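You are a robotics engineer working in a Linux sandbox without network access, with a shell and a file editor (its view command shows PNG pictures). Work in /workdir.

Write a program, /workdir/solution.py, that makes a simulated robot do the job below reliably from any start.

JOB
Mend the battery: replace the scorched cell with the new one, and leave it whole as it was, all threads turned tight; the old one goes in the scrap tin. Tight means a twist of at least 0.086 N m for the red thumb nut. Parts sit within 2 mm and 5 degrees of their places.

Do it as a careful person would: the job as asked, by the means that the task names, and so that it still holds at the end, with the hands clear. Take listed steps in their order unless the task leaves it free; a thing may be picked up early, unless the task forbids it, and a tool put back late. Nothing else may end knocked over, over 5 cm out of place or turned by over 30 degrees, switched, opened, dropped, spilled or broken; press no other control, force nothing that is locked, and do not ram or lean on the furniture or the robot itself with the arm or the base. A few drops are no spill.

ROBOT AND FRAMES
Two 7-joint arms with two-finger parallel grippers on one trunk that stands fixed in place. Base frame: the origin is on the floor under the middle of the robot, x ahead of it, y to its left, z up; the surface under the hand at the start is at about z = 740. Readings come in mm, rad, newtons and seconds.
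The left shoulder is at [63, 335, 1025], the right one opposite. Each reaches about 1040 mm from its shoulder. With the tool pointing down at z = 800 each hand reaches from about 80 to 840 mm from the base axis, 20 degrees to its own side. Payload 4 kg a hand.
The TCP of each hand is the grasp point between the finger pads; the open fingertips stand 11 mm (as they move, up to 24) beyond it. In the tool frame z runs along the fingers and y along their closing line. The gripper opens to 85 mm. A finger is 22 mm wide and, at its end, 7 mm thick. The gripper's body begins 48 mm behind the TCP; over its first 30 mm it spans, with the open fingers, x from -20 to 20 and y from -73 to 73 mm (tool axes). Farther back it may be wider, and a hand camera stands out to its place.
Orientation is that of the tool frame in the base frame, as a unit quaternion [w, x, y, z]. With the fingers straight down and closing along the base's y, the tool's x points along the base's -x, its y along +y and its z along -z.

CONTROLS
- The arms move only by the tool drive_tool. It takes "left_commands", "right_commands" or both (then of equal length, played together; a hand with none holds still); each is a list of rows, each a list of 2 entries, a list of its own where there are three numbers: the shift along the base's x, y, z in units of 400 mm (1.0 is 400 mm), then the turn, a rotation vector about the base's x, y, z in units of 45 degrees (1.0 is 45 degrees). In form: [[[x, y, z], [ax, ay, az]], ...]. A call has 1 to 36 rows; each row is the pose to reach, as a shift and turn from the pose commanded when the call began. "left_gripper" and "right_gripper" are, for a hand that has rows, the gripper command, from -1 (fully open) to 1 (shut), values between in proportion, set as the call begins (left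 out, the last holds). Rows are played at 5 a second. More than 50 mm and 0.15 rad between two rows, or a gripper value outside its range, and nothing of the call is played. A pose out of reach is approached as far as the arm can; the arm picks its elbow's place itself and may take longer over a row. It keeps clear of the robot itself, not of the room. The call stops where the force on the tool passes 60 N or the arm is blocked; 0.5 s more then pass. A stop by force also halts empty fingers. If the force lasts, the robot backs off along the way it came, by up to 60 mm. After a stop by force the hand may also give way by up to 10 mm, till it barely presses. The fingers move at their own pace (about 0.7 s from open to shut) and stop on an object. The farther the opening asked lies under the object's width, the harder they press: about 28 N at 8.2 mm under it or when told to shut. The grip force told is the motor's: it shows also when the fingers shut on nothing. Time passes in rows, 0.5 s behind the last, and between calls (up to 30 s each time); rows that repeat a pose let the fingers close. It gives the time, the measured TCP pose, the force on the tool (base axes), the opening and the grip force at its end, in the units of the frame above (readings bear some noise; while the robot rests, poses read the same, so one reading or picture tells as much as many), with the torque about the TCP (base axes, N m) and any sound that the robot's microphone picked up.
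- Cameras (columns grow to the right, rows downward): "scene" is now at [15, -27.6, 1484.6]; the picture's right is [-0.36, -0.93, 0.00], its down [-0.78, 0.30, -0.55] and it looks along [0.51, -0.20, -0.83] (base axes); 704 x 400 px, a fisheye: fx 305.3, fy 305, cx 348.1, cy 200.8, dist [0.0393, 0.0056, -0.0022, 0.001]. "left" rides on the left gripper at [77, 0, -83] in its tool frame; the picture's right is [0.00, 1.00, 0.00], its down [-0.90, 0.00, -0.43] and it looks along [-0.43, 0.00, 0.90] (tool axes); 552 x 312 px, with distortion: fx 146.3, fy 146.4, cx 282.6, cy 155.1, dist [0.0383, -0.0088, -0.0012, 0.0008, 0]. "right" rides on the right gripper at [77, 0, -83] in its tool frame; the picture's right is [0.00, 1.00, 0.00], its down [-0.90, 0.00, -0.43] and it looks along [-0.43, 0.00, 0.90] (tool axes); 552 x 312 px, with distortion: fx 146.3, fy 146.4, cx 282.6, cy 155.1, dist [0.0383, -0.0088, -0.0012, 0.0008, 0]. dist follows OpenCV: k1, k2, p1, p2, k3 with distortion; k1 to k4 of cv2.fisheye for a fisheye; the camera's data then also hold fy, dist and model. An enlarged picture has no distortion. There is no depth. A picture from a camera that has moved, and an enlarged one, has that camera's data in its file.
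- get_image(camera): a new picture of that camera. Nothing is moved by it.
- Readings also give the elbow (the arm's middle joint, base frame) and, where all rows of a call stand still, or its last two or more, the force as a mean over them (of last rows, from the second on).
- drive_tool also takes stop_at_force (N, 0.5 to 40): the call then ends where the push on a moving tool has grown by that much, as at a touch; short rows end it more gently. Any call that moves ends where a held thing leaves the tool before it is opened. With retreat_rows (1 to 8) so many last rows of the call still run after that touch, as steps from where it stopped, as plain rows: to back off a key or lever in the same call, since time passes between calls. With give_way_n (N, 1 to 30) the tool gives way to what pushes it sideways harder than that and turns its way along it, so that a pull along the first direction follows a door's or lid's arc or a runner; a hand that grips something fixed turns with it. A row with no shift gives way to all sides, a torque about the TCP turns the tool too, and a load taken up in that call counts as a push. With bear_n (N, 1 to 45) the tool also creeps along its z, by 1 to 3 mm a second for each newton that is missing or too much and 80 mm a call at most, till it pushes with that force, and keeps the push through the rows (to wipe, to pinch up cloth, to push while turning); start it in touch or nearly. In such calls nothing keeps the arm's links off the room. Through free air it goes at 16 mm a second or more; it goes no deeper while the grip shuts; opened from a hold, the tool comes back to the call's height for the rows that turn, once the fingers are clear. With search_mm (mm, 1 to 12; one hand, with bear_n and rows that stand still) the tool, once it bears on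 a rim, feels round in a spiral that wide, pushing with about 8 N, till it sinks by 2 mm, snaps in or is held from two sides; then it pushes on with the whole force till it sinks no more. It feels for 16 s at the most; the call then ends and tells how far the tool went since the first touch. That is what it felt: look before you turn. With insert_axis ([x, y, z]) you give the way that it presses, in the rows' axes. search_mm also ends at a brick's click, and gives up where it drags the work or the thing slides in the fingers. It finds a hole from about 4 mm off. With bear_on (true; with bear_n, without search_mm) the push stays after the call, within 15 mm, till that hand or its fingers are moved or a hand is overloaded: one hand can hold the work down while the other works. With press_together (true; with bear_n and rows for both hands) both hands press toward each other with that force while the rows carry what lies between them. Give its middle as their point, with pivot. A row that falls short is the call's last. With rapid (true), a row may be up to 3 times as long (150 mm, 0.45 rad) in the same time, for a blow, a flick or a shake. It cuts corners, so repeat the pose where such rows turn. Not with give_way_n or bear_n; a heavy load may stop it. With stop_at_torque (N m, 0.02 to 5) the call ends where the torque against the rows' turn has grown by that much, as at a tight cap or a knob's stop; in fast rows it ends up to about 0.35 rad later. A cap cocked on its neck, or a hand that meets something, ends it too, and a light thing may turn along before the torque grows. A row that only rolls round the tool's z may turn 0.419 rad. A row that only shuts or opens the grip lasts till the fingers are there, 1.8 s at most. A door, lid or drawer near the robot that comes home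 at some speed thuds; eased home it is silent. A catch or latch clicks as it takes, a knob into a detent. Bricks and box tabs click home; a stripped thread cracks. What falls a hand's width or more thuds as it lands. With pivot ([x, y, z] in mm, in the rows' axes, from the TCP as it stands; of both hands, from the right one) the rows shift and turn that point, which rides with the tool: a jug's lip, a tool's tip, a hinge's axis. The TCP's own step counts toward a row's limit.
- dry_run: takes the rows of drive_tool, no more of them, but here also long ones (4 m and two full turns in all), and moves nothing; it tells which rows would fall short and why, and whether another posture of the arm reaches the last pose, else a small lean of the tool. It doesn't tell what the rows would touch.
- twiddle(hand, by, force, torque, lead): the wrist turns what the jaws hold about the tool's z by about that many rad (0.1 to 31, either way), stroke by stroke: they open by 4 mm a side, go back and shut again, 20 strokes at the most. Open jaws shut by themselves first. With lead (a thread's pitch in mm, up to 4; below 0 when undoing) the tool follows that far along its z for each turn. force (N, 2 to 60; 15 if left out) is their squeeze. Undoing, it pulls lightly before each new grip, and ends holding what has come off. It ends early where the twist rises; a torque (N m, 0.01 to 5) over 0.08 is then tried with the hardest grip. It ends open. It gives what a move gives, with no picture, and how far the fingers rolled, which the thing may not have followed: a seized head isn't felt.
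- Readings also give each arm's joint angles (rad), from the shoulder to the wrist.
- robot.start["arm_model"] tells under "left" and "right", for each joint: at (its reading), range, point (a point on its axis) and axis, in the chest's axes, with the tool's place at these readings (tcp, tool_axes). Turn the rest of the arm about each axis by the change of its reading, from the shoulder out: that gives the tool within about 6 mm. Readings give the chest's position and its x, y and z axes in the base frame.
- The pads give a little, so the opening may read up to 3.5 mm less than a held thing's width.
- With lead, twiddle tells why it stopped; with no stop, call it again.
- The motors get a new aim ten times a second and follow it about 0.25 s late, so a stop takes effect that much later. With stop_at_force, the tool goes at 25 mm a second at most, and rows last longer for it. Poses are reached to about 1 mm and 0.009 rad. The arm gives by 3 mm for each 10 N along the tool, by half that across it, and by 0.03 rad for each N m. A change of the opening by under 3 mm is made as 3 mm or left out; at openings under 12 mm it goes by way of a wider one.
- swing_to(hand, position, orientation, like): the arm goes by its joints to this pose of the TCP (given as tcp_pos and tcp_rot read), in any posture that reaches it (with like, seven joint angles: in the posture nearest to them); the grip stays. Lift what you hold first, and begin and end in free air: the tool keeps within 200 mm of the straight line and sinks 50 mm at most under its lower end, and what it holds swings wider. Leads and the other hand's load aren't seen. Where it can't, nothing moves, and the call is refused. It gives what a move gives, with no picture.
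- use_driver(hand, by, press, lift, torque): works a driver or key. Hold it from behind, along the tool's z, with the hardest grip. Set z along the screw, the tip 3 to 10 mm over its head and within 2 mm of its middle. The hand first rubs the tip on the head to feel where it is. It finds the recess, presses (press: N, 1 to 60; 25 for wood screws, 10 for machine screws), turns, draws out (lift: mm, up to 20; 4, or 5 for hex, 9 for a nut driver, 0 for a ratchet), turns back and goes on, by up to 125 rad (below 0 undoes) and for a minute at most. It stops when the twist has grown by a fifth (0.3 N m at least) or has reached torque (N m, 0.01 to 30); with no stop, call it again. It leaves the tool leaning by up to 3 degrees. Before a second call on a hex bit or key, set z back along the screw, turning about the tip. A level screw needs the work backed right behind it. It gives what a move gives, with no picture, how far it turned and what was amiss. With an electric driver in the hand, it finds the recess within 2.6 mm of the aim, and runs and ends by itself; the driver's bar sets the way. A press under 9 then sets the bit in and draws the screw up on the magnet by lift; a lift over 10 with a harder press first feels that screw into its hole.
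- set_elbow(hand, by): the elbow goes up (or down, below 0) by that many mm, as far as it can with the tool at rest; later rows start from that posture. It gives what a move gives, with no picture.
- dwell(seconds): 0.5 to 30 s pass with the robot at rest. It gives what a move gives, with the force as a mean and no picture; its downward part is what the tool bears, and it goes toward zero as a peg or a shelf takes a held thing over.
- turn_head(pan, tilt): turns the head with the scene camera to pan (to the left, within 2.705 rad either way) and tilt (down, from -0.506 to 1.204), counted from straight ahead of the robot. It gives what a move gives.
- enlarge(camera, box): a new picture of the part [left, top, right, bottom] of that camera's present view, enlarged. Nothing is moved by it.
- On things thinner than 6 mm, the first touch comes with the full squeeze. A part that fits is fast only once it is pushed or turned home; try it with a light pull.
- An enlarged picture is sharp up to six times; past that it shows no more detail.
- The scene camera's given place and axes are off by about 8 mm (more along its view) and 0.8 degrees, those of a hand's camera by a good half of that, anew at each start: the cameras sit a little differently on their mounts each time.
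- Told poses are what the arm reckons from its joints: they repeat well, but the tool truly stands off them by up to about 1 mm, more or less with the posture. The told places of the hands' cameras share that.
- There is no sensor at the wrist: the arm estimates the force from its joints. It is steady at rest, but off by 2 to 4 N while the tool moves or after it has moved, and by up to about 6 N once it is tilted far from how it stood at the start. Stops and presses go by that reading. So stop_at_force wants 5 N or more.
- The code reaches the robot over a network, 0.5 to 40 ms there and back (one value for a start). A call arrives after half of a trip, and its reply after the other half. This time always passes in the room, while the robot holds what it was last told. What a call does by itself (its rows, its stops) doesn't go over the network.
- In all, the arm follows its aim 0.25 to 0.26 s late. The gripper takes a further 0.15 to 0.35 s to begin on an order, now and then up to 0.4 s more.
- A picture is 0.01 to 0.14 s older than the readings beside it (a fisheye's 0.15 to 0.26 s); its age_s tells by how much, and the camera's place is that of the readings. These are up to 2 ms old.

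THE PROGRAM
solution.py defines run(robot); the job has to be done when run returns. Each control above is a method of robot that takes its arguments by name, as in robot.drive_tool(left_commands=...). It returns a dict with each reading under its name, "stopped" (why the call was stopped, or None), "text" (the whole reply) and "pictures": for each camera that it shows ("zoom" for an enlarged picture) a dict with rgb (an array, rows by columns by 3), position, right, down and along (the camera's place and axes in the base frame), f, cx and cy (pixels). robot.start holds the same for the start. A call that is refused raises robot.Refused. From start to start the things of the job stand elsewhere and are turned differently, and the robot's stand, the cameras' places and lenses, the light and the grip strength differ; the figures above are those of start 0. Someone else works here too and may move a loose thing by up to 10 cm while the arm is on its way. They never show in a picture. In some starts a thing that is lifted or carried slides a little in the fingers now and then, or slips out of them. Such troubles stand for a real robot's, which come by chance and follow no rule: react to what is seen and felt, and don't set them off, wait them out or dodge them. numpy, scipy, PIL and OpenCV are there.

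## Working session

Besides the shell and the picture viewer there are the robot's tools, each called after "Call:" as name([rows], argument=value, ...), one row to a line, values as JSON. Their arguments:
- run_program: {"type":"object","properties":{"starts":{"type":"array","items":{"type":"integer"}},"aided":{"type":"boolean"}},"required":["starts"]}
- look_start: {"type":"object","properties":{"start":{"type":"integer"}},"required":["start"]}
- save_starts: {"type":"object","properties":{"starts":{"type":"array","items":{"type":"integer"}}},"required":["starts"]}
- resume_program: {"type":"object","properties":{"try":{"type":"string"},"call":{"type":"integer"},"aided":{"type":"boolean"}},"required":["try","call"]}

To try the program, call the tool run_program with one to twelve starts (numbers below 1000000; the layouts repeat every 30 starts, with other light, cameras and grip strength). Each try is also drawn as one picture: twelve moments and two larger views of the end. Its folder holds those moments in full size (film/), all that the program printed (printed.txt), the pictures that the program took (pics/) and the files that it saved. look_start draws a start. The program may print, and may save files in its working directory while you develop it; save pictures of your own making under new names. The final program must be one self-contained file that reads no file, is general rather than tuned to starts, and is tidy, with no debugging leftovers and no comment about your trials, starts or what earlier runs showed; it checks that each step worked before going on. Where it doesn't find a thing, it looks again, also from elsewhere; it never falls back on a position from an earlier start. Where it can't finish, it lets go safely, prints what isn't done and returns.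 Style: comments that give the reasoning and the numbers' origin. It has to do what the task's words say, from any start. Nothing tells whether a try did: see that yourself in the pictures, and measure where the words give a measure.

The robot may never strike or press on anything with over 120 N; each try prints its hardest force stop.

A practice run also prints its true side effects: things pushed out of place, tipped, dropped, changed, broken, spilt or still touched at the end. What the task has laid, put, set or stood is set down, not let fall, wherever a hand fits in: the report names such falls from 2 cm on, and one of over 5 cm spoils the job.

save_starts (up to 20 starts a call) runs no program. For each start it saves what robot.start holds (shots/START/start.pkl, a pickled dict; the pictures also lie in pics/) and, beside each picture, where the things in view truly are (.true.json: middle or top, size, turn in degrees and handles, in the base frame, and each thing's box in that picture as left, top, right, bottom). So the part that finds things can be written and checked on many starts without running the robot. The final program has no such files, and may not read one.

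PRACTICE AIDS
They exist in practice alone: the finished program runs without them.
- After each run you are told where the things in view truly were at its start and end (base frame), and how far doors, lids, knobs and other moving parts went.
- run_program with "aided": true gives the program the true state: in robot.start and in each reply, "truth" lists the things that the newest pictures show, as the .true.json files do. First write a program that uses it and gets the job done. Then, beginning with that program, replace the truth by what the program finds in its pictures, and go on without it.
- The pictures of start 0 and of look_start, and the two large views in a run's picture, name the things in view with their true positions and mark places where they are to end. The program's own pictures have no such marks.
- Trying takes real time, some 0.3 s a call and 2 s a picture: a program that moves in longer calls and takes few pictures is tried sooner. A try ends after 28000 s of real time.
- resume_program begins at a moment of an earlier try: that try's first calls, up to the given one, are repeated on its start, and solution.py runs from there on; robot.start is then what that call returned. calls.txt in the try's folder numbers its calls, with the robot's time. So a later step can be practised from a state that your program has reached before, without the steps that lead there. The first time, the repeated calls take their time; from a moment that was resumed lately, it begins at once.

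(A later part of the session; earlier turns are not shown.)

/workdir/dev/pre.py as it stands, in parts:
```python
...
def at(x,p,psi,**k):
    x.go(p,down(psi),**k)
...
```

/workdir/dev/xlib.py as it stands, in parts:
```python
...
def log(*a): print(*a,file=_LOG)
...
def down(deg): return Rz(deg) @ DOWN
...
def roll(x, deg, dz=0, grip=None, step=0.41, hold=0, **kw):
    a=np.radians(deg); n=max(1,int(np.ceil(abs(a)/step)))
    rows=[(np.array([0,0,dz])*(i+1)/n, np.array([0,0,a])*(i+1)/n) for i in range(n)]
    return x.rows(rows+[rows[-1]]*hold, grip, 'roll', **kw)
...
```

View /workdir/v/a.png

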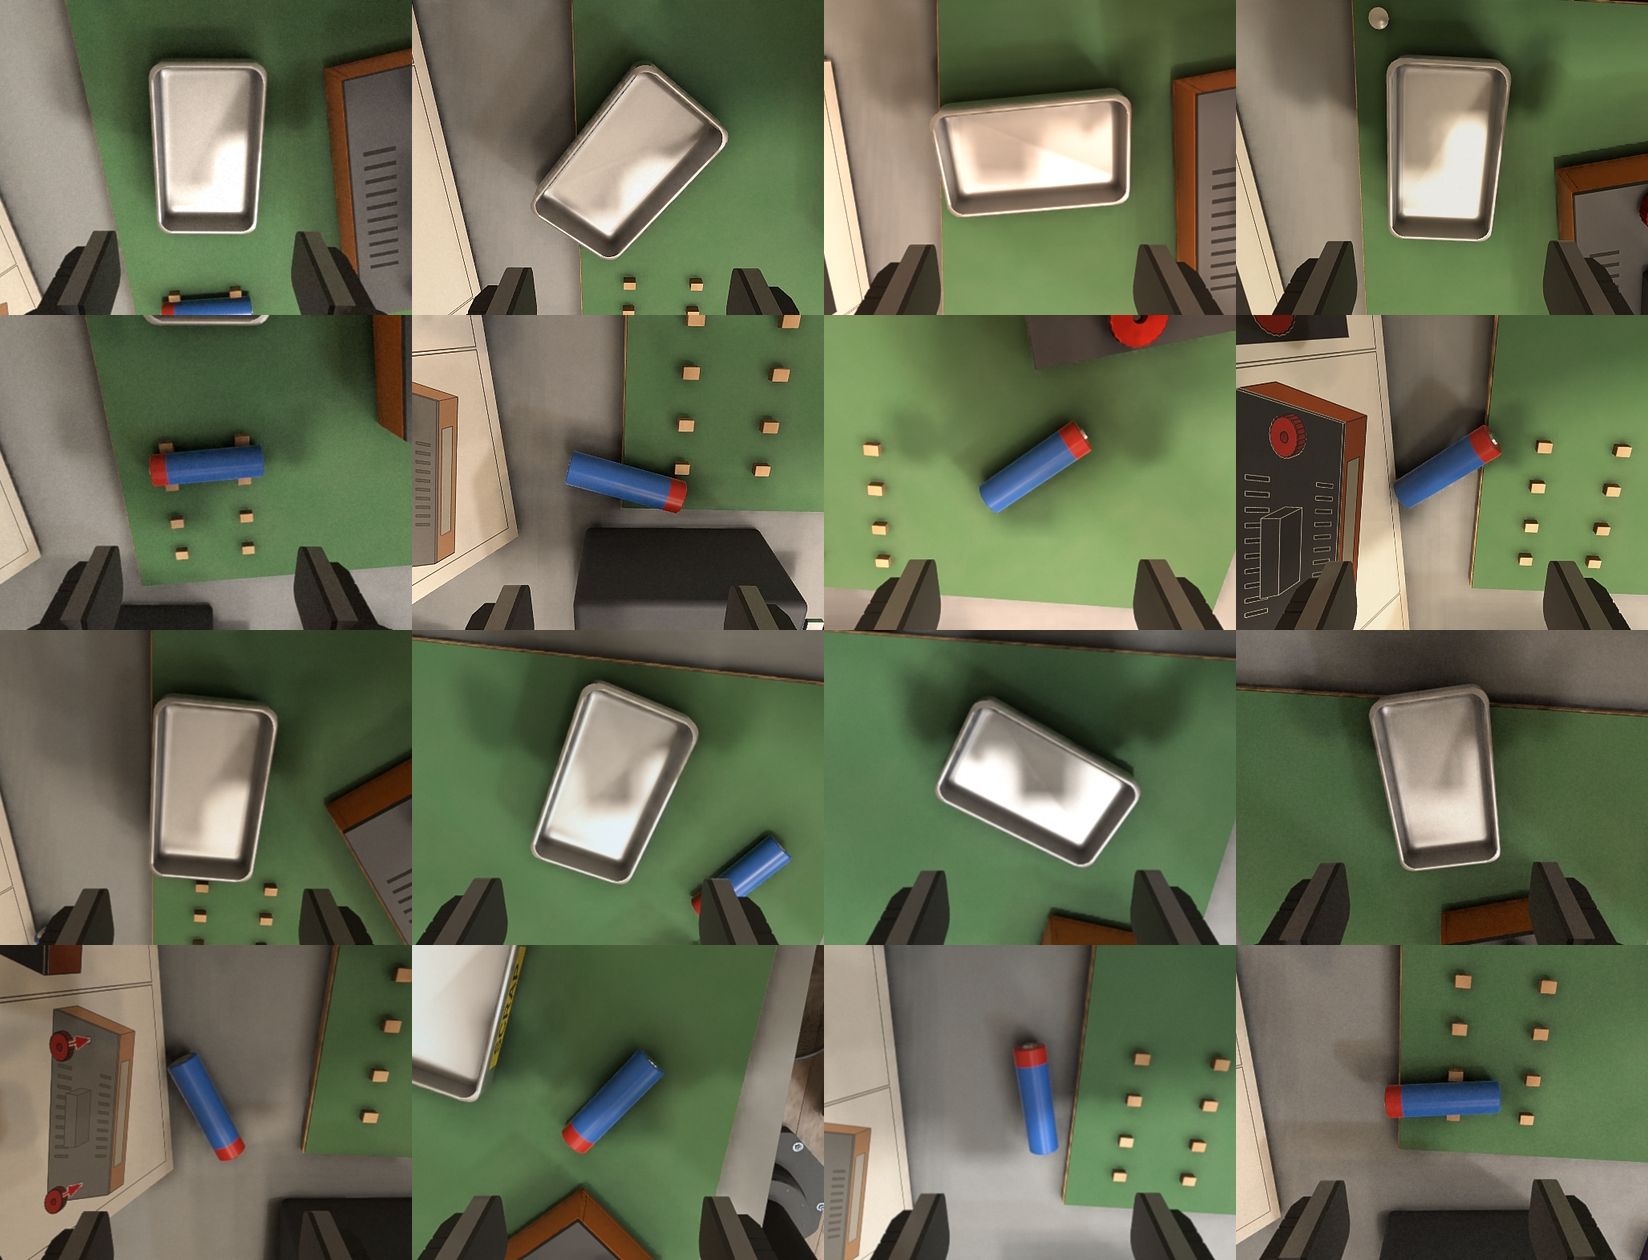

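```bash
mkdir -p /workdir/src && cd /workdir && cat > src/a_head.py <<'E'
"""Mend the battery: open the case, swap the scorched cell for the new one, close it tight.

The right hand does the work and its camera does all the seeing; the left hand holds the case
down while the old cell is pulled out. Lengths are in mm, angles in degrees unless said otherwise.
"""
import cv2
import numpy as np
from scipy.optimize import least_squares
from scipy.spatial.transform import Rotation

# Heights in the base frame, from the bench and the sizes of the parts.
TABLE_Z = 740.0
BOARD_Z = 750.0                 # the green kit board is 10 thick
PEG_Z = BOARD_Z + 6             # the wooden pegs on it
FEEDER_Z = TABLE_Z + 76         # the dark label feeder left of the board
CELL_Z = BOARD_Z + 15           # axis of a cell in its slot
BAR_Z = BOARD_Z + 25            # underside of the clamp bar on its posts
RIM_Z = BOARD_Z + 33            # rim of the case, underside of the lid
LID_TOP_Z = RIM_Z + 4
STUD_Z = BOARD_Z + 44           # tips of the two threaded studs
HANDLE_Z = RIM_Z + 28           # top of the lid's handle

STUDS = (-62.0, 62.0)           # along the case, from its middle
SLOTS = (-36.0, 0.0, 36.0)
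PITCH = 0.8                     # M5 thread
UP = np.array([0.0, 0.0, 1.0])


class Trouble(Exception):
    """A step did not work and could not be put right."""


# ---------------------------------------------------------------- geometry

def turned(vector):
    """Rotation matrix of a rotation vector in rad."""
    return Rotation.from_rotvec(vector).as_matrix()


def about(axis, degrees):
    return turned(np.radians(degrees) * np.asarray(axis, float))


def wrap(degrees, period=360):
    return (degrees + period / 2) % period - period / 2


class Pose:
    """A place and a set of axes (the columns), of a part or of the tool."""

    def __init__(self, at, axes):
        self.at = np.array(at, float)
        self.axes = np.array(axes, float)

    @staticmethod
    def flat(x, y, z, yaw):
        return Pose([x, y, z], about(UP, yaw))

    def __call__(self, points):
        return np.asarray(points, float) @ self.axes.T + self.at

    def __mul__(self, other):
        return Pose(self(other.at), self.axes @ other.axes)

    def inverse(self):
        return Pose(-self.at @ self.axes, self.axes.T)

    def shifted(self, by):
        return Pose(self.at + by, self.axes)

    def raised(self, by):
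        return self.shifted(by * UP)

    @property
    def yaw(self):
        """Heading of the y axis less 90 degrees: the tool and a flat part both read plainly."""
        return np.degrees(np.arctan2(-self.axes[0, 1], self.axes[1, 1]))

    @property
    def tilt(self):
        return np.degrees(np.arccos(min(1.0, abs(self.axes[2, 2]))))


def hand_down(x, y, z, yaw):
    """Tool pointing straight down. At yaw 0 the camera is on the robot's side, at 90 on the right."""
    return Pose([x, y, z], about(UP, yaw) @ np.diag([-1.0, 1.0, -1.0]))


def box(xs, ys, zs):
    return np.array([[x, y, z] for x in xs for y in ys for z in zs], float)


def prism(length, width, height, corner=0.0):
    """Points that span an upright body with rounded corners, its foot's middle at the origin."""
    angle = np.radians(np.arange(7.5, 360, 15))
    round_ = np.stack([np.cos(angle), np.sin(angle)], 1)
    ring = np.unique(np.sign(round_) * [length / 2 - corner, width / 2 - corner] + corner * round_, axis=0)
    return np.array([[x, y, z] for x, y in ring for z in (0.0, height)])


def tip_reach(opening):
    """How far the fingertips stand beyond the TCP: 11 when open, 24 when shut (links 57 long)."""
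    return np.sqrt(57.15 ** 2 - (opening / 2 - 5) ** 2) - 32.1


def finger_blocks(opening, margin=0.0):
    """Convex blocks (tool frame) that cover each finger: its pad, then the links up to the body."""
    inner, tip, m = opening / 2, tip_reach(opening), margin
    blocks = []
    for side in (-1, 1):
        pad = box((-11 - m, 11 + m), (inner - m, inner + 7 + m), (tip + m, tip - 38))
        links = np.vstack([box((-11 - m, 11 + m), (inner - m, inner + 8 + m), (tip - 16,)),
                           box((-16 - m, 16 + m), (inner - m, inner + 26 + m), (tip - 46,)),
                           box((-20 - m, 20 + m), (inner - m, 66 + opening / 12 + m), (-52,))])
        blocks += [pad * [1, side, 1], links * [1, side, 1]]
    return blocks

E
cat > src/b_see.py <<'E'

# ---------------------------------------------------------------- seeing

def colours(rgb):
    """Colour classes of pixels. Differences are taken per unit of brightness, so shade does not
    matter; each bound lies between what the parts and their surroundings give in any light."""
    r, g, b = rgb[..., 0], rgb[..., 1], rgb[..., 2]
    total = r + g + b + 30
    green = g - np.maximum(r, b) > 0.015 * total
    blue = (b - r > 0.05 * total) & ~green
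    warm = r - g > 0.14 * total
    red = (r - g > 0.25 * total) & (g - b < 0.22 * (r - b))
    grey = ~(green | blue | warm)
    return dict(green=green, blue=blue, warm=warm, red=red, grey=grey, cell=blue | red,
                white=grey & (total > 330), burnt=warm | (grey & (total < 230)))


class Part:
    """A part as the camera sees it: a convex body of one colour class."""

    def __init__(self, name, points, colour):
        self.name, self.points, self.colour = name, points, colour
        self.size = np.ptp(points, axis=0)
        self.middle = (points.max(0) + points.min(0)) / 2


ROD = prism(18, 18, 65, 9)[:, [2, 0, 1]] - [32.5, 0, 0]     # a cell: axis along x, + end ahead
CASE = Part("case", prism(150, 84, 33), "warm")
LID = Part("lid", prism(150, 84, 4), "grey")
BAR = Part("clamp bar", prism(138, 14, 8), "white")
NUT = Part("thumb nut", prism(22, 22, 12, 11), "warm")
TIN = Part("scrap tin", prism(100, 60, 22, 8), "grey")
NEW_CELL = Part("new cell", ROD, "cell")
OLD_CELL = Part("scorched cell", ROD, "burnt")


class View:
    """An undistorted picture of the hand camera, with the tool's pose at the time."""

    def __init__(self, picture, tool, opening, mount):
        self.rgb = cv2.GaussianBlur(picture["rgb"].astype(np.float32), (0, 0), 0.8)
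        self.told = Pose(picture["position"], np.array([picture[k] for k in ("right", "down", "along")]).T)
        self.f, self.centre = picture["f"], np.array([picture["cx"], picture["cy"]])
        self.tool, self.opening = tool, opening
        self.hiding = []            # point sets of bodies that stand in front, such as a held part
        self.remount(mount)

    def remount(self, mount):
        """Correct the camera's told pose by its error on the mount (shift and turn, tool axes)."""
        axes = self.tool.axes
        self.camera = Pose(self.told.at + axes @ mount[:3], turned(axes @ mount[3:]) @ self.told.axes)

    def project(self, points):
        seen = (points - self.camera.at) @ self.camera.axes
        return seen[..., :2] / np.maximum(seen[..., 2:], 1.0) * self.f + self.centre

    def depth(self, points):
        return (points - self.camera.at) @ self.camera.axes[:, 2]

    def open_part(self, margin):
        """Mask of the pixels that neither the gripper nor a held part covers."""
        mask = np.ones(self.rgb.shape[:2], np.float32)
        body = box((-40, 20 + margin), (-75, 75), (-70, -46 + margin))
        for block in [self.tool(b) for b in finger_blocks(self.opening, margin) + [body]] + self.hiding:
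            cv2.fillConvexPoly(mask, cv2.convexHull(self.project(block).round().astype(np.int32)), 0)
        return mask

    def sample(self, image, pixels):
        pixels = pixels.astype(np.float32)
        return cv2.remap(image, pixels[..., 0], pixels[..., 1], cv2.INTER_LINEAR, borderValue=0)


def outline(view, points):
    """Points on the outline of a convex body, about 120 in all, with their outward directions."""
    pixels = view.project(points)
    order = cv2.convexHull(pixels.astype(np.float32), returnPoints=False)[:, 0]
    ahead = np.roll(order, -1)
    sides = pixels[ahead] - pixels[order]
    lengths = np.linalg.norm(sides, axis=1)
    ends = np.cumsum(lengths)
    way = (np.arange(120) + 0.5) / 120 * ends[-1]
    side = np.searchsorted(ends, way)
    back = ((ends[side] - way) / lengths[side])[:, None]
    on_body = points[ahead[side]] * (1 - back) + points[order[side]] * back
    normals = sides[side][:, ::-1] * [1, -1] / lengths[side][:, None]
    normals *= np.sign(np.sum(normals * (view.project(on_body) - pixels.mean(0)), axis=1))[:, None]
    return on_body, normals


def find_edges(view, part, pose, span, margin):
    """Look across the part's expected outline, `span` to either side, for the steepest step from
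    its colour to another. Gives the outline points that have one (part frame), their outward
    directions, the pixels found, and how many outline points were in plain view."""
    points, normals = outline(view, pose(part.points))
    pixels = view.project(points)
    half = int(np.clip(span * view.f / np.median(view.depth(points)), 2, 60)) + 3
    steps = np.arange(-half, half + 1)
    lines = pixels[:, None] + steps[None, :, None] * normals[:, None]
    rgb = view.sample(view.rgb, lines)
    free = view.sample(view.open_part(margin), lines) > 0.99
    inside = colours(rgb)[part.colour]
    slope = np.linalg.norm(rgb[:, 2:] - rgb[:, :-2], axis=2)[:, 1:-1]
    plain = free[:, :-4] & free[:, 4:]
    peak = (slope >= np.roll(slope, 1, 1)) & (slope >= np.roll(slope, -1, 1))
    score = (slope * (peak & plain & inside[:, :-4] & ~inside[:, 4:]))[:, 1:-1]
    best = score.argmax(1) + 1
    row = np.arange(len(points))
    left, top, right = slope[row, best - 1], slope[row, best], slope[row, best + 1]
    offset = steps[best + 2] + (left - right) / np.minimum(2 * (left - 2 * top + right), -1e-6)
    visible = plain[:, half - 2]
    found = visible & (score.max(1) > 6)        # grain alone gives steps of 2 to 4 grey levels
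    return (pose.inverse()(points[found]), normals[found],
            (pixels + offset[:, None] * normals)[found], visible.sum())


def misfit(view, pose, edges):
    """Distances in mm between the posed outline and the edges found."""
    local, normals, pixels, _ = edges
    points = pose(local)
    return np.sum((view.project(points) - pixels) * normals, axis=1) * view.depth(points) / view.f


def nudged(pose, step):
    return pose * Pose(step[:3], turned(np.radians(step[3:])))


# How far a pose may stray from its first guess: along and about the part's x, y, z (0: not at all).
FLAT = (30, 30, 0, 0, 0, 30)
UPRIGHT_ROUND = (30, 30, 0, 0, 0, 0)


def fit(part, guess, views, slack=FLAT, span=6.0):
    """Move a pose until the part's outline lies on the edges in the views. Gives the pose and the
    share of the visible outline that lies on an edge."""
    slack = np.array(slack, float)
    free = slack > 0
    step = np.zeros(6)
    for width in [span, span] + [w for w in (5.0, 2.5, 1.2) if w < span] + [1.2]:
        edges = [find_edges(v, part, nudged(guess, step), width, 1.5) for v in views]

        def residuals(values):
            step[free] = values
            pose = nudged(guess, step)
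            # The guess weighs as much as one edge point that is good to 0.5 mm.
            return np.concatenate([misfit(v, pose, e) for v, e in zip(views, edges)]
                                  + [0.5 * values / slack[free]])

        step[free] = least_squares(residuals, step[free], loss="cauchy", f_scale=width / 4, max_nfev=12).x
    pose = nudged(guess, step)
    hits = sum(np.sum(np.abs(misfit(v, pose, e)) < 0.4 + 0.7 * v.depth(pose.at) / v.f)
               for v, e in zip(views, edges))
    return pose, hits / max(sum(e[3] for e in edges), 30 * len(views))


def fit_mount(views, lid):
    """The camera's error on its mount, from views of the closed case taken with the hand turned
    and raised: only the true mount lets one lid and its two nuts explain them all."""
    def bodies(values):
        pose = nudged(lid, [values[6], values[7], 0, 0, 0, values[8]])
        return [(LID, pose)] + [(NUT, pose * Pose.flat(*values[9 + 2 * i:11 + 2 * i] + [s, 0], 4, 0))
                                for i, s in enumerate(STUDS)]

    def residuals(values):
        mount = np.r_[values[:3], np.radians(values[3:6])]
        out = [values * 0.5 / ([5] * 3 + [0.5] * 3 + [30] * 3 + [1] * 4)]
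        for view, found in zip(views, edges):
            view.remount(mount)
            out += [misfit(view, pose, e) * (0.5 if part is NUT else 1)
                    for (part, pose), e in zip(bodies(values), found)]
        return np.concatenate(out)

    values = np.zeros(13)
    for width in (14.0, 9.0, 5.0, 2.5, 1.2):
        edges = [[find_edges(v, part, pose, width, 1 + width / 2) for part, pose in bodies(values)] for v in views]
        values = least_squares(residuals, values, loss="cauchy", f_scale=width / 4, max_nfev=15).x
        errors = np.abs(residuals(values)[13:])
    return np.r_[values[:3], np.radians(values[3:6])], bodies(values)[0][1], np.median(errors)

E
cat > dev/vt.py <<'E'
import pickle, sys, time
exec(open('src/a_head.py').read()); exec(open('src/b_see.py').read())
np.set_printoptions(precision=2,suppress=True,linewidth=200)
def T(truth,name): return [t for t in truth if t['name']==name and 'centre' in t]
def draw(v,items,margin=1.5):
    im=v.rgb[:,:,::-1].clip(0,255).astype(np.uint8).copy()
    m=v.open_part(margin); cs,_=cv2.findContours((m<.5).astype(np.uint8),cv2.RETR_LIST,cv2.CHAIN_APPROX_NONE); cv2.drawContours(im,cs,-1,(255,0,255),1)
    for part,pose in items:
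        e=find_edges(v,part,pose,1.2,margin)
        for u in v.project(outline(v,pose(part.points))[0]): cv2.circle(im,tuple(int(a) for a in u.round()),0,(255,255,0),-1)
        for u in e[2]: cv2.circle(im,tuple(int(a) for a in u.round()),1,(0,255,255),-1)
    return im
def mont(ims,cols,out='v/a.png'):
    ims=list(ims)
    while len(ims)%cols: ims.append(np.zeros_like(ims[0]))
    cv2.imwrite(out,np.vstack([np.hstack(ims[i:i+cols]) for i in range(0,len(ims),cols)]))
E
cat > dev/t1.py <<'E'
exec(open('dev/vt.py').read())
ims=[]
for s in (7,8,11,18,22,23,27,5):
    L=pickle.load(open(f'runs/017_start{s}/log.pkl','rb'))
    c=T(L[7][3],'battery case')[0]
    V=[View(L[i][0],Pose(L[i][1],L[i][2]),85,np.zeros(6)) for i in (5,7,8,10)]
    t=time.time()
    m,lid,err=fit_mount(V,Pose.flat(c['centre'][0]+3,c['centre'][1]-3,RIM_Z,c['yaw']+3))
    print(s,'mount',m[:3],np.degrees(m[3:]),'lid',lid.at[:2]-c['centre'][:2],round(lid.yaw-c['yaw'],2),'err %.3f'%err,'t %.1f'%(time.time()-t))
    o=[]
    for v in V+[View(L[9][0],Pose(L[9][1],L[9][2]),85,m)]:
        p,q=fit(LID,lid,[v],span=3); o.append('%5.2f %5.2f %5.2f q%.2f'%(*(p.at-lid.at)[:2],p.yaw-lid.yaw,q))
    print('     ',' | '.join(o))
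    N=[View(L[i][0],Pose(L[i][1],L[i][2]),30,m) for i in (12,13,14)]; n0=lid*Pose.flat(62,0,4,0); o=[]
    for v in N:
        p,q=fit(NUT,n0,[v],UPRIGHT_ROUND,span=3); o.append('%5.2f %5.2f q%.2f'%(*(p.at-n0.at)[:2],q))
    print('     nut',' | '.join(o))
    if s in (11,22,7): ims+=[draw(V[1],[(LID,lid),(NUT,n0)]),draw(V[2],[(LID,lid),(NUT,n0)]),draw(N[2],[(NUT,p)])]
mont(ims,3)
E
python3 dev/t1.py
```

```text
7 mount [ 1.52 -0.69 -8.25] [-0.12 -0.43 -0.04] lid [0.92 0.02] -0.42 err 0.176 t 0.4
      -0.05 -0.11 -0.03 q0.85 |  0.19 -0.78  0.09 q0.91 | -0.05  0.01 -0.12 q0.83 |  0.02  0.20  0.12 q0.76 |  0.06  0.07 -0.06 q0.83
     nut -1.94  0.10 q0.53 |  2.44  0.23 q0.54 | -1.83 -0.01 q0.55
8 mount [ 3.95 -2.65  7.38] [ 0.07 -0.24 -0.03] lid [-0.61  0.55] -0.57 err 0.148 t 0.3
       0.05 -0.10 -0.08 q0.64 |  0.14  0.22 -0.06 q0.73 | -0.04 -0.37  0.10 q0.90 | -0.09  0.27  0.04 q0.90 |  0.02 -0.44 -0.00 q0.90
     nut -1.76 -0.34 q0.54 |  2.31  0.48 q0.50 | -2.12 -0.08 q0.54
11 mount [-2.46 -1.49  5.  ] [-0.06 -0.55 -0.02] lid [ 0.18 -0.44] -0.14 err 0.170 t 0.3
      -0.01  0.05 -0.15 q0.62 | -0.11  0.52 -0.07 q0.72 |  0.09 -0.07 -0.08 q0.81 | -0.03  0.13  0.14 q0.91 | -0.17 -0.56  0.17 q0.68
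     nut -1.97 -0.20 q0.56 |  1.85  0.06 q0.50 | -2.05 -0.45 q0.53
18 mount [-1.42 -3.08  1.29] [-0.5  -0.34  0.04] lid [ 0.97 -0.31] -0.54 err 0.182 t 0.4
      -0.02 -0.09 -0.03 q0.79 | -0.16 -0.37  0.05 q0.94 | -0.02  0.28  0.02 q0.90 |  0.17  0.04 -0.08 q0.81 |  0.00  0.12  0.05 q0.91
     nut -1.81  0.35 q0.57 |  2.05  0.28 q0.53 |  0.80  0.43 q0.57
22 mount [2.68 1.13 4.39] [ 0.29 -0.26 -0.01] lid [-0.86 -0.66] 0.04 err 0.173 t 0.4
      -0.23 -0.14  0.06 q0.91 | -0.01  0.01 -0.13 q0.64 | -0.02  0.09  0.09 q0.74 |  0.15  0.01 -0.08 q0.68 |  0.00  0.33  0.14 q0.73
     nut -2.49  0.49 q0.48 |  2.03  0.42 q0.51 | -2.15  0.99 q0.49
23 mount [-3.1   5.25  4.07] [ 0.16  0.51 -0.15] lid [-0.    0.72] 0.04 err 0.119 t 0.3
      -0.11 -0.07  0.06 q0.60 | -0.05 -0.07 -0.08 q0.75 | -0.02  0.05 -0.03 q0.73 |  0.14  0.03  0.04 q0.61 | -0.03  0.12 -0.05 q0.76
     nut -2.40  0.18 q0.58 |  2.07 -0.22 q0.51 | -2.51  0.31 q0.60
27 mount [-0.74 -1.94 -2.66] [ 0.4   0.32 -0.  ] lid [ 0.   -1.49] 0.1 err 0.168 t 0.3
      -0.00  0.05  0.06 q0.91 | -0.07 -0.12 -0.05 q0.70 |  0.30  1.06 -0.06 q0.73 |  0.05 -0.09  0.01 q0.58 |  0.39  0.95 -0.04 q0.71
     nut -0.05  0.54 q0.55 |  1.07  0.91 q0.50 |  0.48  0.40 q0.55
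5 mount [-1.42  1.03 -4.81] [-0.19 -0.14  0.02] lid [-0.39  1.03] 0.19 err 0.171 t 0.4
       0.07 -0.19 -0.09 q0.79 |  0.21 -0.51  0.03 q0.92 | -0.13 -0.06  0.12 q0.78 | -0.03  0.28  0.12 q0.85 | -0.27 -0.37  0.14 q0.83
     nut -1.97 -0.14 q0.54 |  1.93 -0.32 q0.52 | -2.02  0.50 q0.55
```

View /workdir/v/a.png

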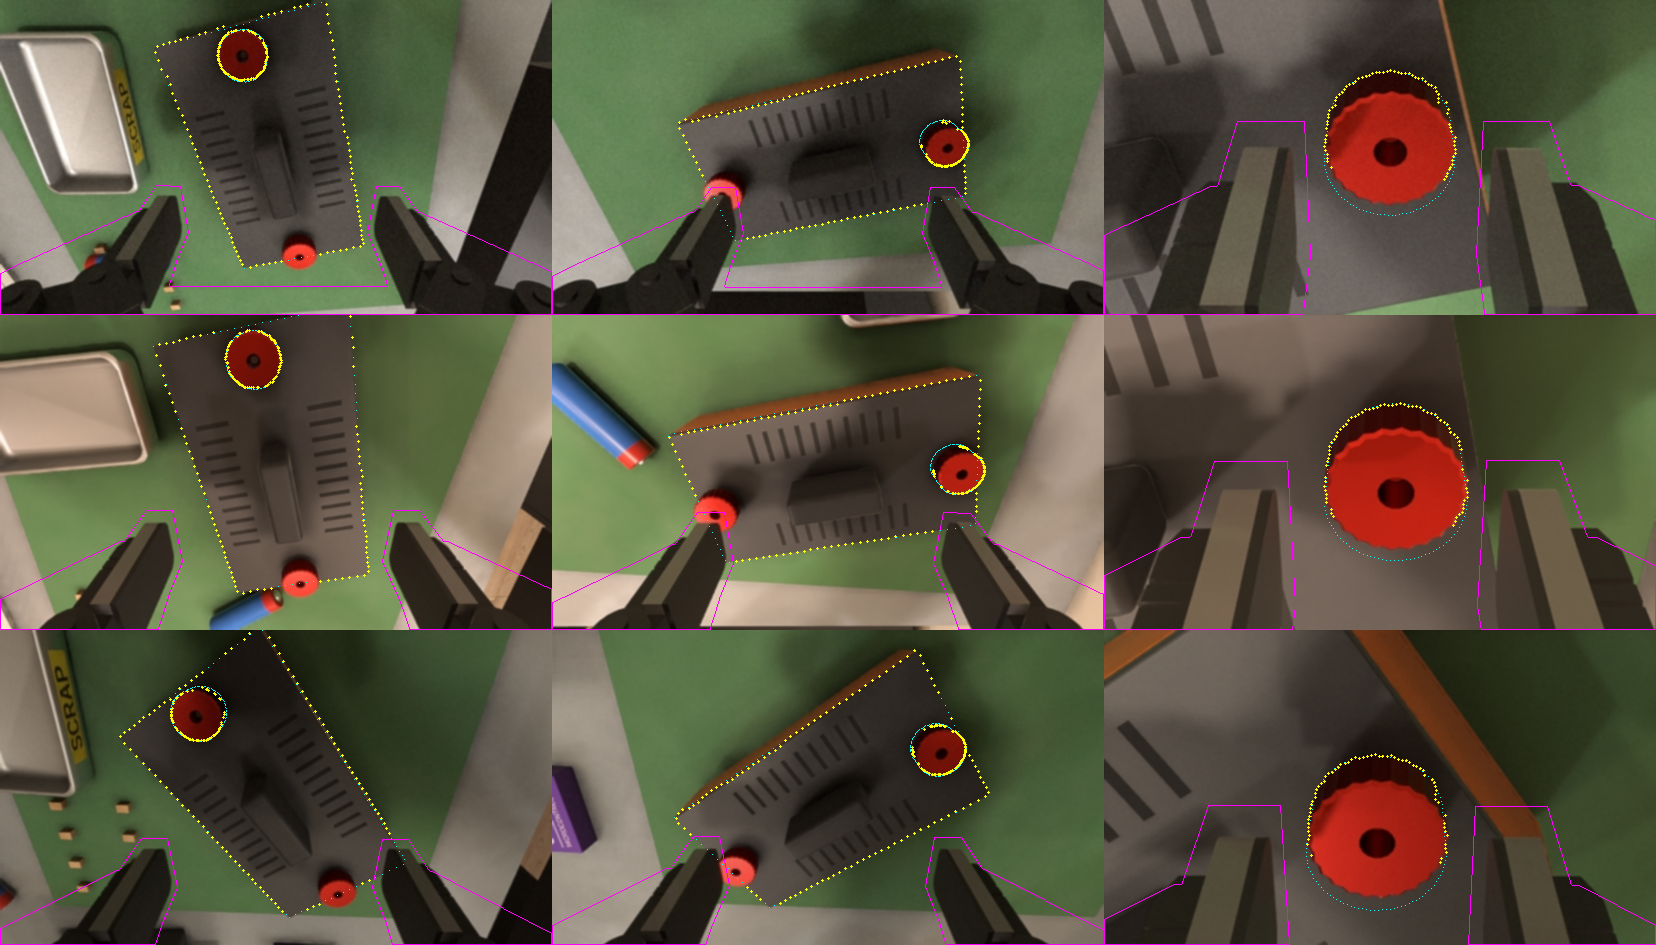

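```bash
cd /workdir && cat > dev/t1.py <<'E'
exec(open('dev/vt.py').read())
NUT.points=prism(21.6,21.6,8,10.8)+[0,0,4]
D=[]
for s in (7,8,11,18,22,23,27,5):
    L=pickle.load(open(f'runs/017_start{s}/log.pkl','rb'))
    c=T(L[7][3],'battery case')[0]
    V=[View(L[i][0],Pose(L[i][1],L[i][2]),85,np.zeros(6)) for i in (5,7,8,10)]
    m,lid,err=fit_mount(V,Pose.flat(c['centre'][0]+3,c['centre'][1]-3,RIM_Z,c['yaw']+3))
    print(s,'mount',m[:3],np.degrees(m[3:]),'lid',lid.at[:2]-c['centre'][:2],round(lid.yaw-c['yaw'],2),'err %.3f'%err)
    N=[View(L[i][0],Pose(L[i][1],L[i][2]),30,m) for i in (12,13,14)]; n0=lid*Pose.flat(62,0,4,0); o=[]
    for v in N:
        p,q=fit(NUT,n0,[v],UPRIGHT_ROUND,span=3); o.append('%5.2f %5.2f q%.2f'%(*(p.at-n0.at)[:2],q))
    print('     nut',' | '.join(o))
    E=[find_edges(v,NUT,n0,2.5,1.5) for v in N]
    def res(a):
        out=[]
        for v,e in zip(N,E):
            loc=e[0].copy(); loc[:,:2]*=a[2]/10.8; loc[:,2]=a[3]+(loc[:,2]-4)/8*(a[4]-a[3])
            out.append(misfit(v,n0.shifted([a[0],a[1],0]),(loc,)+e[1:]))
        return np.concatenate(out)
    r=least_squares(res,[0,0,10.8,4,12],loss='cauchy',f_scale=.3); print('     dims',r.x,np.median(abs(r.fun)))
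E
python3 dev/t1.py
```

```text
7 mount [ 1.2  -0.44 -8.18] [-0.04 -0.38 -0.04] lid [0.95 0.01] -0.38 err 0.085
     nut  0.03 -0.05 q0.87 |  0.34  0.23 q0.87 |  0.11 -0.11 q0.87
     dims [ 0.19  0.01 10.8   4.36 12.14] 0.12610994666802344
8 mount [ 3.61 -2.7   7.54] [ 0.06 -0.21 -0.02] lid [-0.54  0.54] -0.64 err 0.097
     nut  0.62 -0.22 q0.95 | -0.00  0.35 q0.88 |  0.24 -0.01 q0.88
     dims [ 0.19  0.03 10.89  3.9  11.57] 0.17900204599863595
11 mount [-2.82 -1.41  5.02] [-0.   -0.47 -0.04] lid [ 0.2  -0.42] -0.13 err 0.092
     nut  0.05 -0.18 q0.88 | -0.26  0.02 q0.78 | -0.04 -0.46 q0.88
     dims [-0.14 -0.23 10.88  3.95 11.66] 0.15216729439569093
18 mount [-1.94 -2.77  1.31] [-0.44 -0.22  0.1 ] lid [ 0.87 -0.28] -0.57 err 0.112
     nut  0.37  0.33 q0.97 |  0.13  0.24 q0.83 |  0.51  0.35 q0.94
     dims [ 0.28  0.3  10.88  3.98 11.59] 0.13076672468216655
22 mount [2.51 1.24 4.49] [ 0.32 -0.24 -0.03] lid [-0.9  -0.66] 0.05 err 0.084
     nut -0.08  0.30 q0.75 | -0.30  0.55 q0.92 |  0.33  0.81 q0.73
     dims [-0.08  0.53 10.83  3.8  11.58] 0.16006913674494966
23 mount [-3.07  5.31  4.21] [ 0.17  0.49 -0.13] lid [0.03 0.72] 0.03 err 0.056
     nut -0.15 -0.04 q0.90 | -0.26 -0.12 q0.79 | -0.28  0.09 q0.91
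     dims [-0.22 -0.03 10.86  4.21 11.81] 0.12179974187627339
27 mount [-1.33 -1.75 -2.28] [0.37 0.37 0.02] lid [-0.12 -1.04] 0.07 err 0.092
     nut -0.35 -0.07 q0.96 | -0.70  0.56 q0.86 |  0.18 -0.24 q0.97
     dims [-0.42  0.03 10.79  3.48 11.59] 0.22109669063784818
5 mount [-1.65  1.14 -4.74] [-0.17 -0.12  0.07] lid [-0.37  1.07] 0.15 err 0.099
     nut  0.07 -0.29 q0.88 | -0.14 -0.38 q0.88 |  0.02  0.33 q0.89
     dims [-0.02 -0.16 10.77  3.93 11.82] 0.17697113749637908
```

```bash
cd /workdir && python3 - <<'E'
s=open('src/b_see.py').read()
s=s.replace('''    blue = (b - r > 0.05 * total) & ~green
''','''    blue = (b - r > 0.05 * total) & (g > r) & ~green
''')
a=s.index('class Part:'); b=s.index('class View:')
s=s[:a]+'''class Part:
    """A part: the convex body that the camera sees, its colour class, and how it is gripped
    (height of the TCP over the part's origin, and the part's width between the fingers)."""

    def __init__(self, name, points, colour, top, grip=0.0, width=0.0, foot=0.0):
        self.name, self.points, self.colour = name, points, colour
        self.top, self.foot, self.grip, self.width = top, foot, grip, width
        self.size = np.ptp(points, axis=0)
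        self.middle = (points.max(0) + points.min(0)) / 2


# Origins lie in the middle of the underside; a cell's is its centre, with x toward the red + end.
# The grip heights keep the fingertips (24.3 beyond the TCP) 1.5 to 3.7 over what the part rests on.
ROD = prism(18, 18, 65, 9)[:, [2, 0, 1]] - [32.5, 0, 0]
KNURL = prism(21.7, 21.7, 7.8, 10.85) + [0, 0, 4]       # the nut's disc stands on a 4 high collar
CASE = Part("case", prism(150, 84, 33), "warm", top=44)
LID = Part("lid", prism(150, 84, 4), "grey", top=28, grip=32, width=14)
BAR = Part("clamp bar", prism(138, 14, 8), "white", top=8, grip=26, width=14)
NUTS = [Part(name, KNURL, "warm", top=12, grip=25.8, width=21.5) for name in ("left nut", "right nut")]
TIN = Part("scrap tin", prism(100, 60, 22, 8), "grey", top=22)
NEW_CELL = Part("new cell", ROD, "cell", top=9, grip=19, width=18, foot=-9)
OLD_CELL = Part("scorched cell", ROD, "burnt", top=9, grip=19, width=18, foot=-9)


'''+s[b:]
s=s.replace('''[(NUT, pose * Pose.flat(*values[9 + 2 * i:11 + 2 * i] + [s, 0], 4, 0))
                                for i, s in enumerate(STUDS)]''','''[(NUTS[i], pose * Pose.flat(*values[9 + 2 * i:11 + 2 * i] + [stud, 0], 4, 0))
                                for i, stud in enumerate(STUDS)]''').replace('(0.5 if part is NUT else 1)','(1 if part is LID else 0.5)')
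open('src/b_see.py','w').write(s)
E
cat > src/c_map.py <<'E'

# ---------------------------------------------------------------- the bench from above

CELL_MM = 2.0       # grid of the maps; it spans all that the right hand reaches on its side
GRID = np.stack(np.meshgrid(np.arange(160, 820, CELL_MM), np.arange(-820, -140, CELL_MM), indexing="ij"), -1)


def from_above(views, z):
    """Colours on GRID at height z, each from the view that looks down on it most steeply,
    and the mask of what was seen at all."""
    points = np.dstack([GRID, np.full(GRID.shape[:2], z)])
    rgb = np.zeros(points.shape, np.float32)
    nearest = np.full(GRID.shape[:2], np.inf)
    for view in views:
        pixels = view.project(points)
        away = np.linalg.norm(GRID - view.camera.at[:2], axis=2)
        take = (view.sample(view.open_part(5), pixels) > 0.99) & (away < nearest)
        rgb[take], nearest[take] = view.sample(view.rgb, pixels)[take], away[take]
    return rgb, np.isfinite(nearest)


def outside_by(points, pose, size):
    """Distance of points (x, y) from a rectangle of that size round the pose; 0 inside."""
    local = (points - pose.at[:2]) @ about(UP, pose.yaw)[:2, :2]
    return np.linalg.norm(np.maximum(np.abs(local) - np.asarray(size[:2]) / 2, 0), axis=-1)


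def stamp(size, yaw, reach):
    """The same distance on a small grid, for use as a filter kernel."""
    steps = CELL_MM * np.arange(-int(reach / CELL_MM), int(reach / CELL_MM) + 1)
    return outside_by(np.stack(np.meshgrid(steps, steps, indexing="ij"), -1), Pose.flat(0, 0, 0, yaw), size)


def best_spots(score, yaws, count, apart):
    """The highest entries of score[yaw, x, y] that lie at least `apart` from one another."""
    top, which = score.max(0), score.argmax(0)
    spots = []
    for _ in range(count):
        spot = np.unravel_index(top.argmax(), top.shape)
        spots.append((top[spot], *GRID[spot], yaws[which[spot]]))
        top = np.where(np.linalg.norm(GRID - GRID[spot], axis=2) < apart, -np.inf, top)
    return spots


class Bench:
    """What a survey shows: the green board, its bare patches, and where a part may be."""

    def __init__(self, views):
        self.views = views
        rgb, seen = from_above(views, BOARD_Z)
        green = colours(rgb)["green"] & seen
        _, labels, stats, _ = cv2.connectedComponentsWithStats(green.astype(np.uint8))
        big = 1 + np.flatnonzero(stats[1:, cv2.CC_STAT_AREA] > 600)
        if not len(big):
            raise Trouble("the green board is not in view")
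        green = np.isin(labels, big)
        (x, y), size, yaw = cv2.minAreaRect(GRID[green].astype(np.float32))
        self.board = Pose.flat(x, y, BOARD_Z, wrap(yaw, 90))
        self.size = np.array(size if abs(wrap(yaw, 180)) <= 45 else size[::-1])
        self.beyond = outside_by(GRID, self.board, self.size)
        # A peg is only three pixels wide and leaves them greenish, so bare means plainly green.
        hue = (rgb[..., 1] - rgb[..., 0]) / (rgb.sum(2) + 30)
        self.bare = green & (hue > 0.45 * np.median(hue[green]))
        # The feeder is the dark thing left of the board.
        rgb, seen = from_above(views, TABLE_Z)
        light = rgb.sum(2)
        table = np.median(light[seen & (self.beyond > 4) & (self.beyond < 30)])
        left = (GRID - self.board.at[:2]) @ self.board.axes[:2, 1] > self.size[1] / 2
        dark = seen & left & (light < 0.42 * table) & (GRID[..., 0] > x - 20)
        self.feeder = cv2.morphologyEx(dark.astype(np.uint8), cv2.MORPH_OPEN, np.ones((9, 9))) > 0

    def ground(self, x, y):
        return BOARD_Z if outside_by(np.array([x, y]), self.board, self.size) == 0 else TABLE_Z

    def heights(self, things, lying=None):
        """Height map with the known things on it. The leaflet leans back by 36 degrees from a foot
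        at least 40 behind the board, and behind any part (`lying`: its points) that is there."""
        def behind(points):
            return (points[..., :2] - self.board.at[:2]) @ self.board.axes[:2, 0] - self.size[0] / 2

        foot = 40 if lying is None else max(40, behind(lying).max() + 2)
        heights = TABLE_Z + np.maximum(behind(GRID) - foot, 0) / np.tan(np.radians(36))
        heights[self.beyond < 1] = BOARD_Z
        heights[self.feeder] = np.maximum(heights[self.feeder], FEEDER_Z)
        for part, pose in things.items():
            under = outside_by(GRID, pose, part.size) < 2
            heights[under] = np.maximum(heights[under], pose.at[2] + part.top)
        return heights

    def search(self, part, z, taken):
        """Likely poses of a part whose origin is at height z, best first, with their scores: its
        outline is to be filled with its colour and a band round it free of it."""
        rgb, seen = from_above(self.views, z + part.middle[2])
        classes = colours(rgb)
        if part in (LID, TIN):      # as grey as the table, so only the board tells anything
            match = np.where(classes["green"], 0.0, np.where(self.beyond > 0, 0.5, 1.0))
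        else:
            match = classes["red" if part in NUTS else part.colour].astype(float)
        match = np.where(seen, match, 0.3).astype(np.float32)
        yaws = [0] if part in NUTS else np.arange(-180, 0, 5)
        score = []
        for yaw in yaws:
            away = stamp(part.size - 4, yaw, np.hypot(*part.size[:2]) / 2 + 14)
            body, band = away == 0, (away > 4) & (away < 12)
            score.append(cv2.filter2D(match, -1, body / body.sum() - band / band.sum()))
        allowed = self.beyond < 110
        for other, pose in taken.items():
            allowed &= outside_by(GRID, pose, other.size) > 4
        return [(value, Pose.flat(x, y, z, yaw))
                for value, x, y, yaw in best_spots(np.where(allowed, score, -1), yaws, 3, 25) if value > 0.25]

    def free_spot(self, size, things, near, yaws):
        """A bare place on the board for a footprint of that size: as clear of the rest as can be
        (up to 12), and then close to `near`."""
        room = cv2.distanceTransform((self.bare | (self.beyond > 0) | self.rim()).astype(np.uint8), cv2.DIST_L2, 5)
        room = room * CELL_MM
        local = np.abs((GRID - self.board.at[:2]) @ self.board.axes[:2, :2])
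        room = np.minimum(room, (self.size / 2 - local).min(2) + size[1] / 8 + 4)   # may overhang a little
        for part, pose in things.items():
            # The case creeps while its nuts are turned, and the fingers need room beside a cell.
            room = np.minimum(room, outside_by(GRID, pose, part.size) - {CASE: 14, NEW_CELL: 16}.get(part, 4))
        score = []
        for yaw in yaws:
            body = stamp(size, yaw, np.hypot(*size) / 2) == 0
            score.append(np.minimum(cv2.erode(room.astype(np.float32), body.astype(np.uint8)), 12))
        cost = 0.02 * np.linalg.norm(GRID - near[:2], axis=2)
        turn = 0.01 * np.abs(np.asarray(yaws) - np.median(yaws))[:, None, None]
        value, x, y, yaw = best_spots(np.array(score) - cost - turn, yaws, 1, 0)[0]
        return Pose.flat(x, y, BOARD_Z, yaw), value

    def rim(self):
        """The board's blurred edge, which is not green but no obstacle either."""
        return outside_by(GRID, self.board, self.size - 12) > 0


def hand_points(opening):
    """Points all over the fingers, the gripper's body and the camera (tool frame)."""
    blocks = finger_blocks(opening) + [box((-40, 40), (-45, 45), (-78, -200)), box((40, 110), (-45, 45), (-62, -110))]
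    share = np.linspace(0, 1, 7)[:, None, None, None]
    return np.vstack([(b[:, None] * share + b[None] * (1 - share)).reshape(-1, 3) for b in blocks])


def headroom(heights, points):
    """How far the lowest of the points stands over the height map; below 0 it would hit."""
    index = np.round((points[:, :2] - GRID[0, 0]) / CELL_MM).astype(int)
    index = np.clip(index, 0, np.array(heights.shape) - 1)
    return np.min(points[:, 2] - heights[index[:, 0], index[:, 1]])

E
cat >> dev/vt.py <<'E'
exec(open('src/c_map.py').read())
def undist(p):
    if 'dist' not in p: return p
    K=np.array([[p['f'],0,p['cx']],[0,p['fy'],p['cy']],[0,0,1]]); K2=K.copy(); K2[1,1]=p['f']
    return dict(p,rgb=cv2.undistort(p['rgb'],K,np.array(p['dist']),None,K2))
def rect(im,pose,size,col):
    c=pose(box((-size[0]/2,size[0]/2),(-size[1]/2,size[1]/2),(0,))[[0,1,3,2]])[:,:2]
    cv2.polylines(im,[((c-GRID[0,0])/CELL_MM)[:,::-1].round().astype(np.int32)],True,col,1)
E
cat > dev/t2.py <<'E'
exec(open('dev/vt.py').read())
ims=[]
for s in (7,8,11,18,22,23,27,5):
    L=pickle.load(open(f'runs/017_start{s}/log.pkl','rb'))
    tr={t['name']:t for l in L for t in l[3] if 'centre' in t}
    t0=time.time()
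    S=[View(undist(L[i][0]),Pose(L[i][1],L[i][2]),85,np.zeros(6)) for i in (1,3)]
    B=Bench(S); h=B.search(LID,RIM_Z,{})
    V=[View(L[i][0],Pose(L[i][1],L[i][2]),85,np.zeros(6)) for i in (5,7,8,10)]
    g,q=fit(LID,h[0][1],V[:1],span=14)
    m,lid,err=fit_mount(V,g)
    for v in S: v.remount(m)
    B=Bench(S); W={CASE:lid.raised(-33)}
    e=lambda p,n,o=0:'%4.0f %4.0f %4.0f'%(*(p.at[:2]-tr[n]['centre'][:2]),wrap(p.yaw-tr[n]['yaw']-o,180))
    ht=B.search(TIN,BOARD_Z,W); W[TIN]=ht[0][1]; hc=B.search(NEW_CELL,759,W); W[NEW_CELL]=hc[0][1]
    print(s,'board',B.size,e(B.board,'green kit board',90),'| lid',[round(a,2) for a,_ in h],e(h[0][1],'battery case'),'q%.2f'%q,'| tin',[round(a,2) for a,_ in ht],e(ht[0][1],'scrap tin'),'| cell',[round(a,2) for a,_ in hc],e(hc[0][1],'cell',90))
    im=from_above(S,BOARD_Z)[0][:,:,::-1].astype(np.uint8).copy(); im[B.feeder]=(255,0,255); im[~B.bare&(B.beyond==0)]//=2
    vals=[]
    for part,size in ((LID,(150,84)),(BAR,(138,40)),(NUTS[0],(44,44)),(NUTS[1],(44,44))):
        W[part],v=B.free_spot(size,W,lid.at,[0] if part in NUTS else lid.yaw+np.arange(-90,91,15)); vals.append(round(v,1))
    print('    park',vals,'t %.1f'%(time.time()-t0))
    for p,pose in W.items(): rect(im,pose,p.size,(0,255,255))
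    rect(im,B.board,B.size,(255,255,0)); ims.append(im[::-1,::-1].copy())
mont(ims,4)
E
python3 dev/t2.py 2>&1 | sed 's/np.float[0-9]*//g'
```

```text
7 board [300.3  359.81]    1    1   -0 | lid [(0.94), (0.62), (0.61)]    8    1    1 q0.44 | tin [(0.89), (0.56), (0.56)]    0   -1    5 | cell [(0.84), (0.42), (0.42)]   -1   -1   -1
    park [(2.2), (10.0), (9.4), (9.3)] t 2.5
8 board [300.14 358.78]    1   -0    0 | lid [(0.99), (0.67), (0.66)]   -3    2    1 q0.48 | tin [(0.69), (0.49), (0.4)]   -2    1    8 | cell [(0.86), (0.49), (0.38)]    2   -1    1
    park [(8.2), (8.7), (10.1), (9.7)] t 2.6
11 board [295.97 358.76]    1   -3    0 | lid [(0.81), (0.62), (0.59)]   -1   -4   -1 q0.42 | tin [(0.74), (0.52), (0.49)]   -1   -1   -1 | cell [(0.91), (0.53), (0.39)]    0   -1   -1
    park [(2.5), (8.5), (10.1), (9.6)] t 2.6
18 board [297.86 357.65]    1   -1    0 | lid [(0.98), (0.68), (0.67)]    0   -6   -1 q0.78 | tin [(0.85), (0.48), (0.45)]    2   -2   -2 | cell [(0.88), (0.51), (0.37)]    0   -1  -11
    park [(8.2), (10.2), (10.1), (9.5)] t 2.5
22 board [298.35 358.43]    1   -0    0 | lid [(0.94), (0.68), (0.66)]   -2    1    1 q0.47 | tin [(0.77), (0.44), (0.42)]    0   -1    0 | cell [(0.77), (0.39), (0.38)]   -5   -6   -2
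    park [(9.3), (8.6), (9.9), (7.8)] t 2.4
23 board [301.53 360.41]    1   -1    0 | lid [(0.95), (0.61), (0.57)]    6   -2    1 q0.46 | tin [(0.9), (0.58), (0.51)]   -1   -2    1 | cell [(0.87), (0.45), (0.41)]   -2   -5   -2
    park [(8.2), (-3.0), (7.4), (7.4)] t 2.2
27 board [303.38 363.12]    3   -2   -0 | lid [(0.93), (0.68), (0.57)]   -3   -5   -0 q0.72 | tin [(0.99), (0.58), (0.57)]    2   -3   -1 | cell [(0.82), (0.38), (0.37)]   -4    1    2
    park [(8.8), (8.2), (9.6), (7.6)] t 2.5
5 board [298.32 358.63]   -0    2    0 | lid [(0.75), (0.66), (0.54)]    8    2   -2 q0.42 | tin [(0.82), (0.5), (0.45)]    0    6    3 | cell [(0.86), (0.46), (0.43)]   -2    1   -2
    park [(9.3), (8.7), (9.9), (9.3)] t 3.2
```

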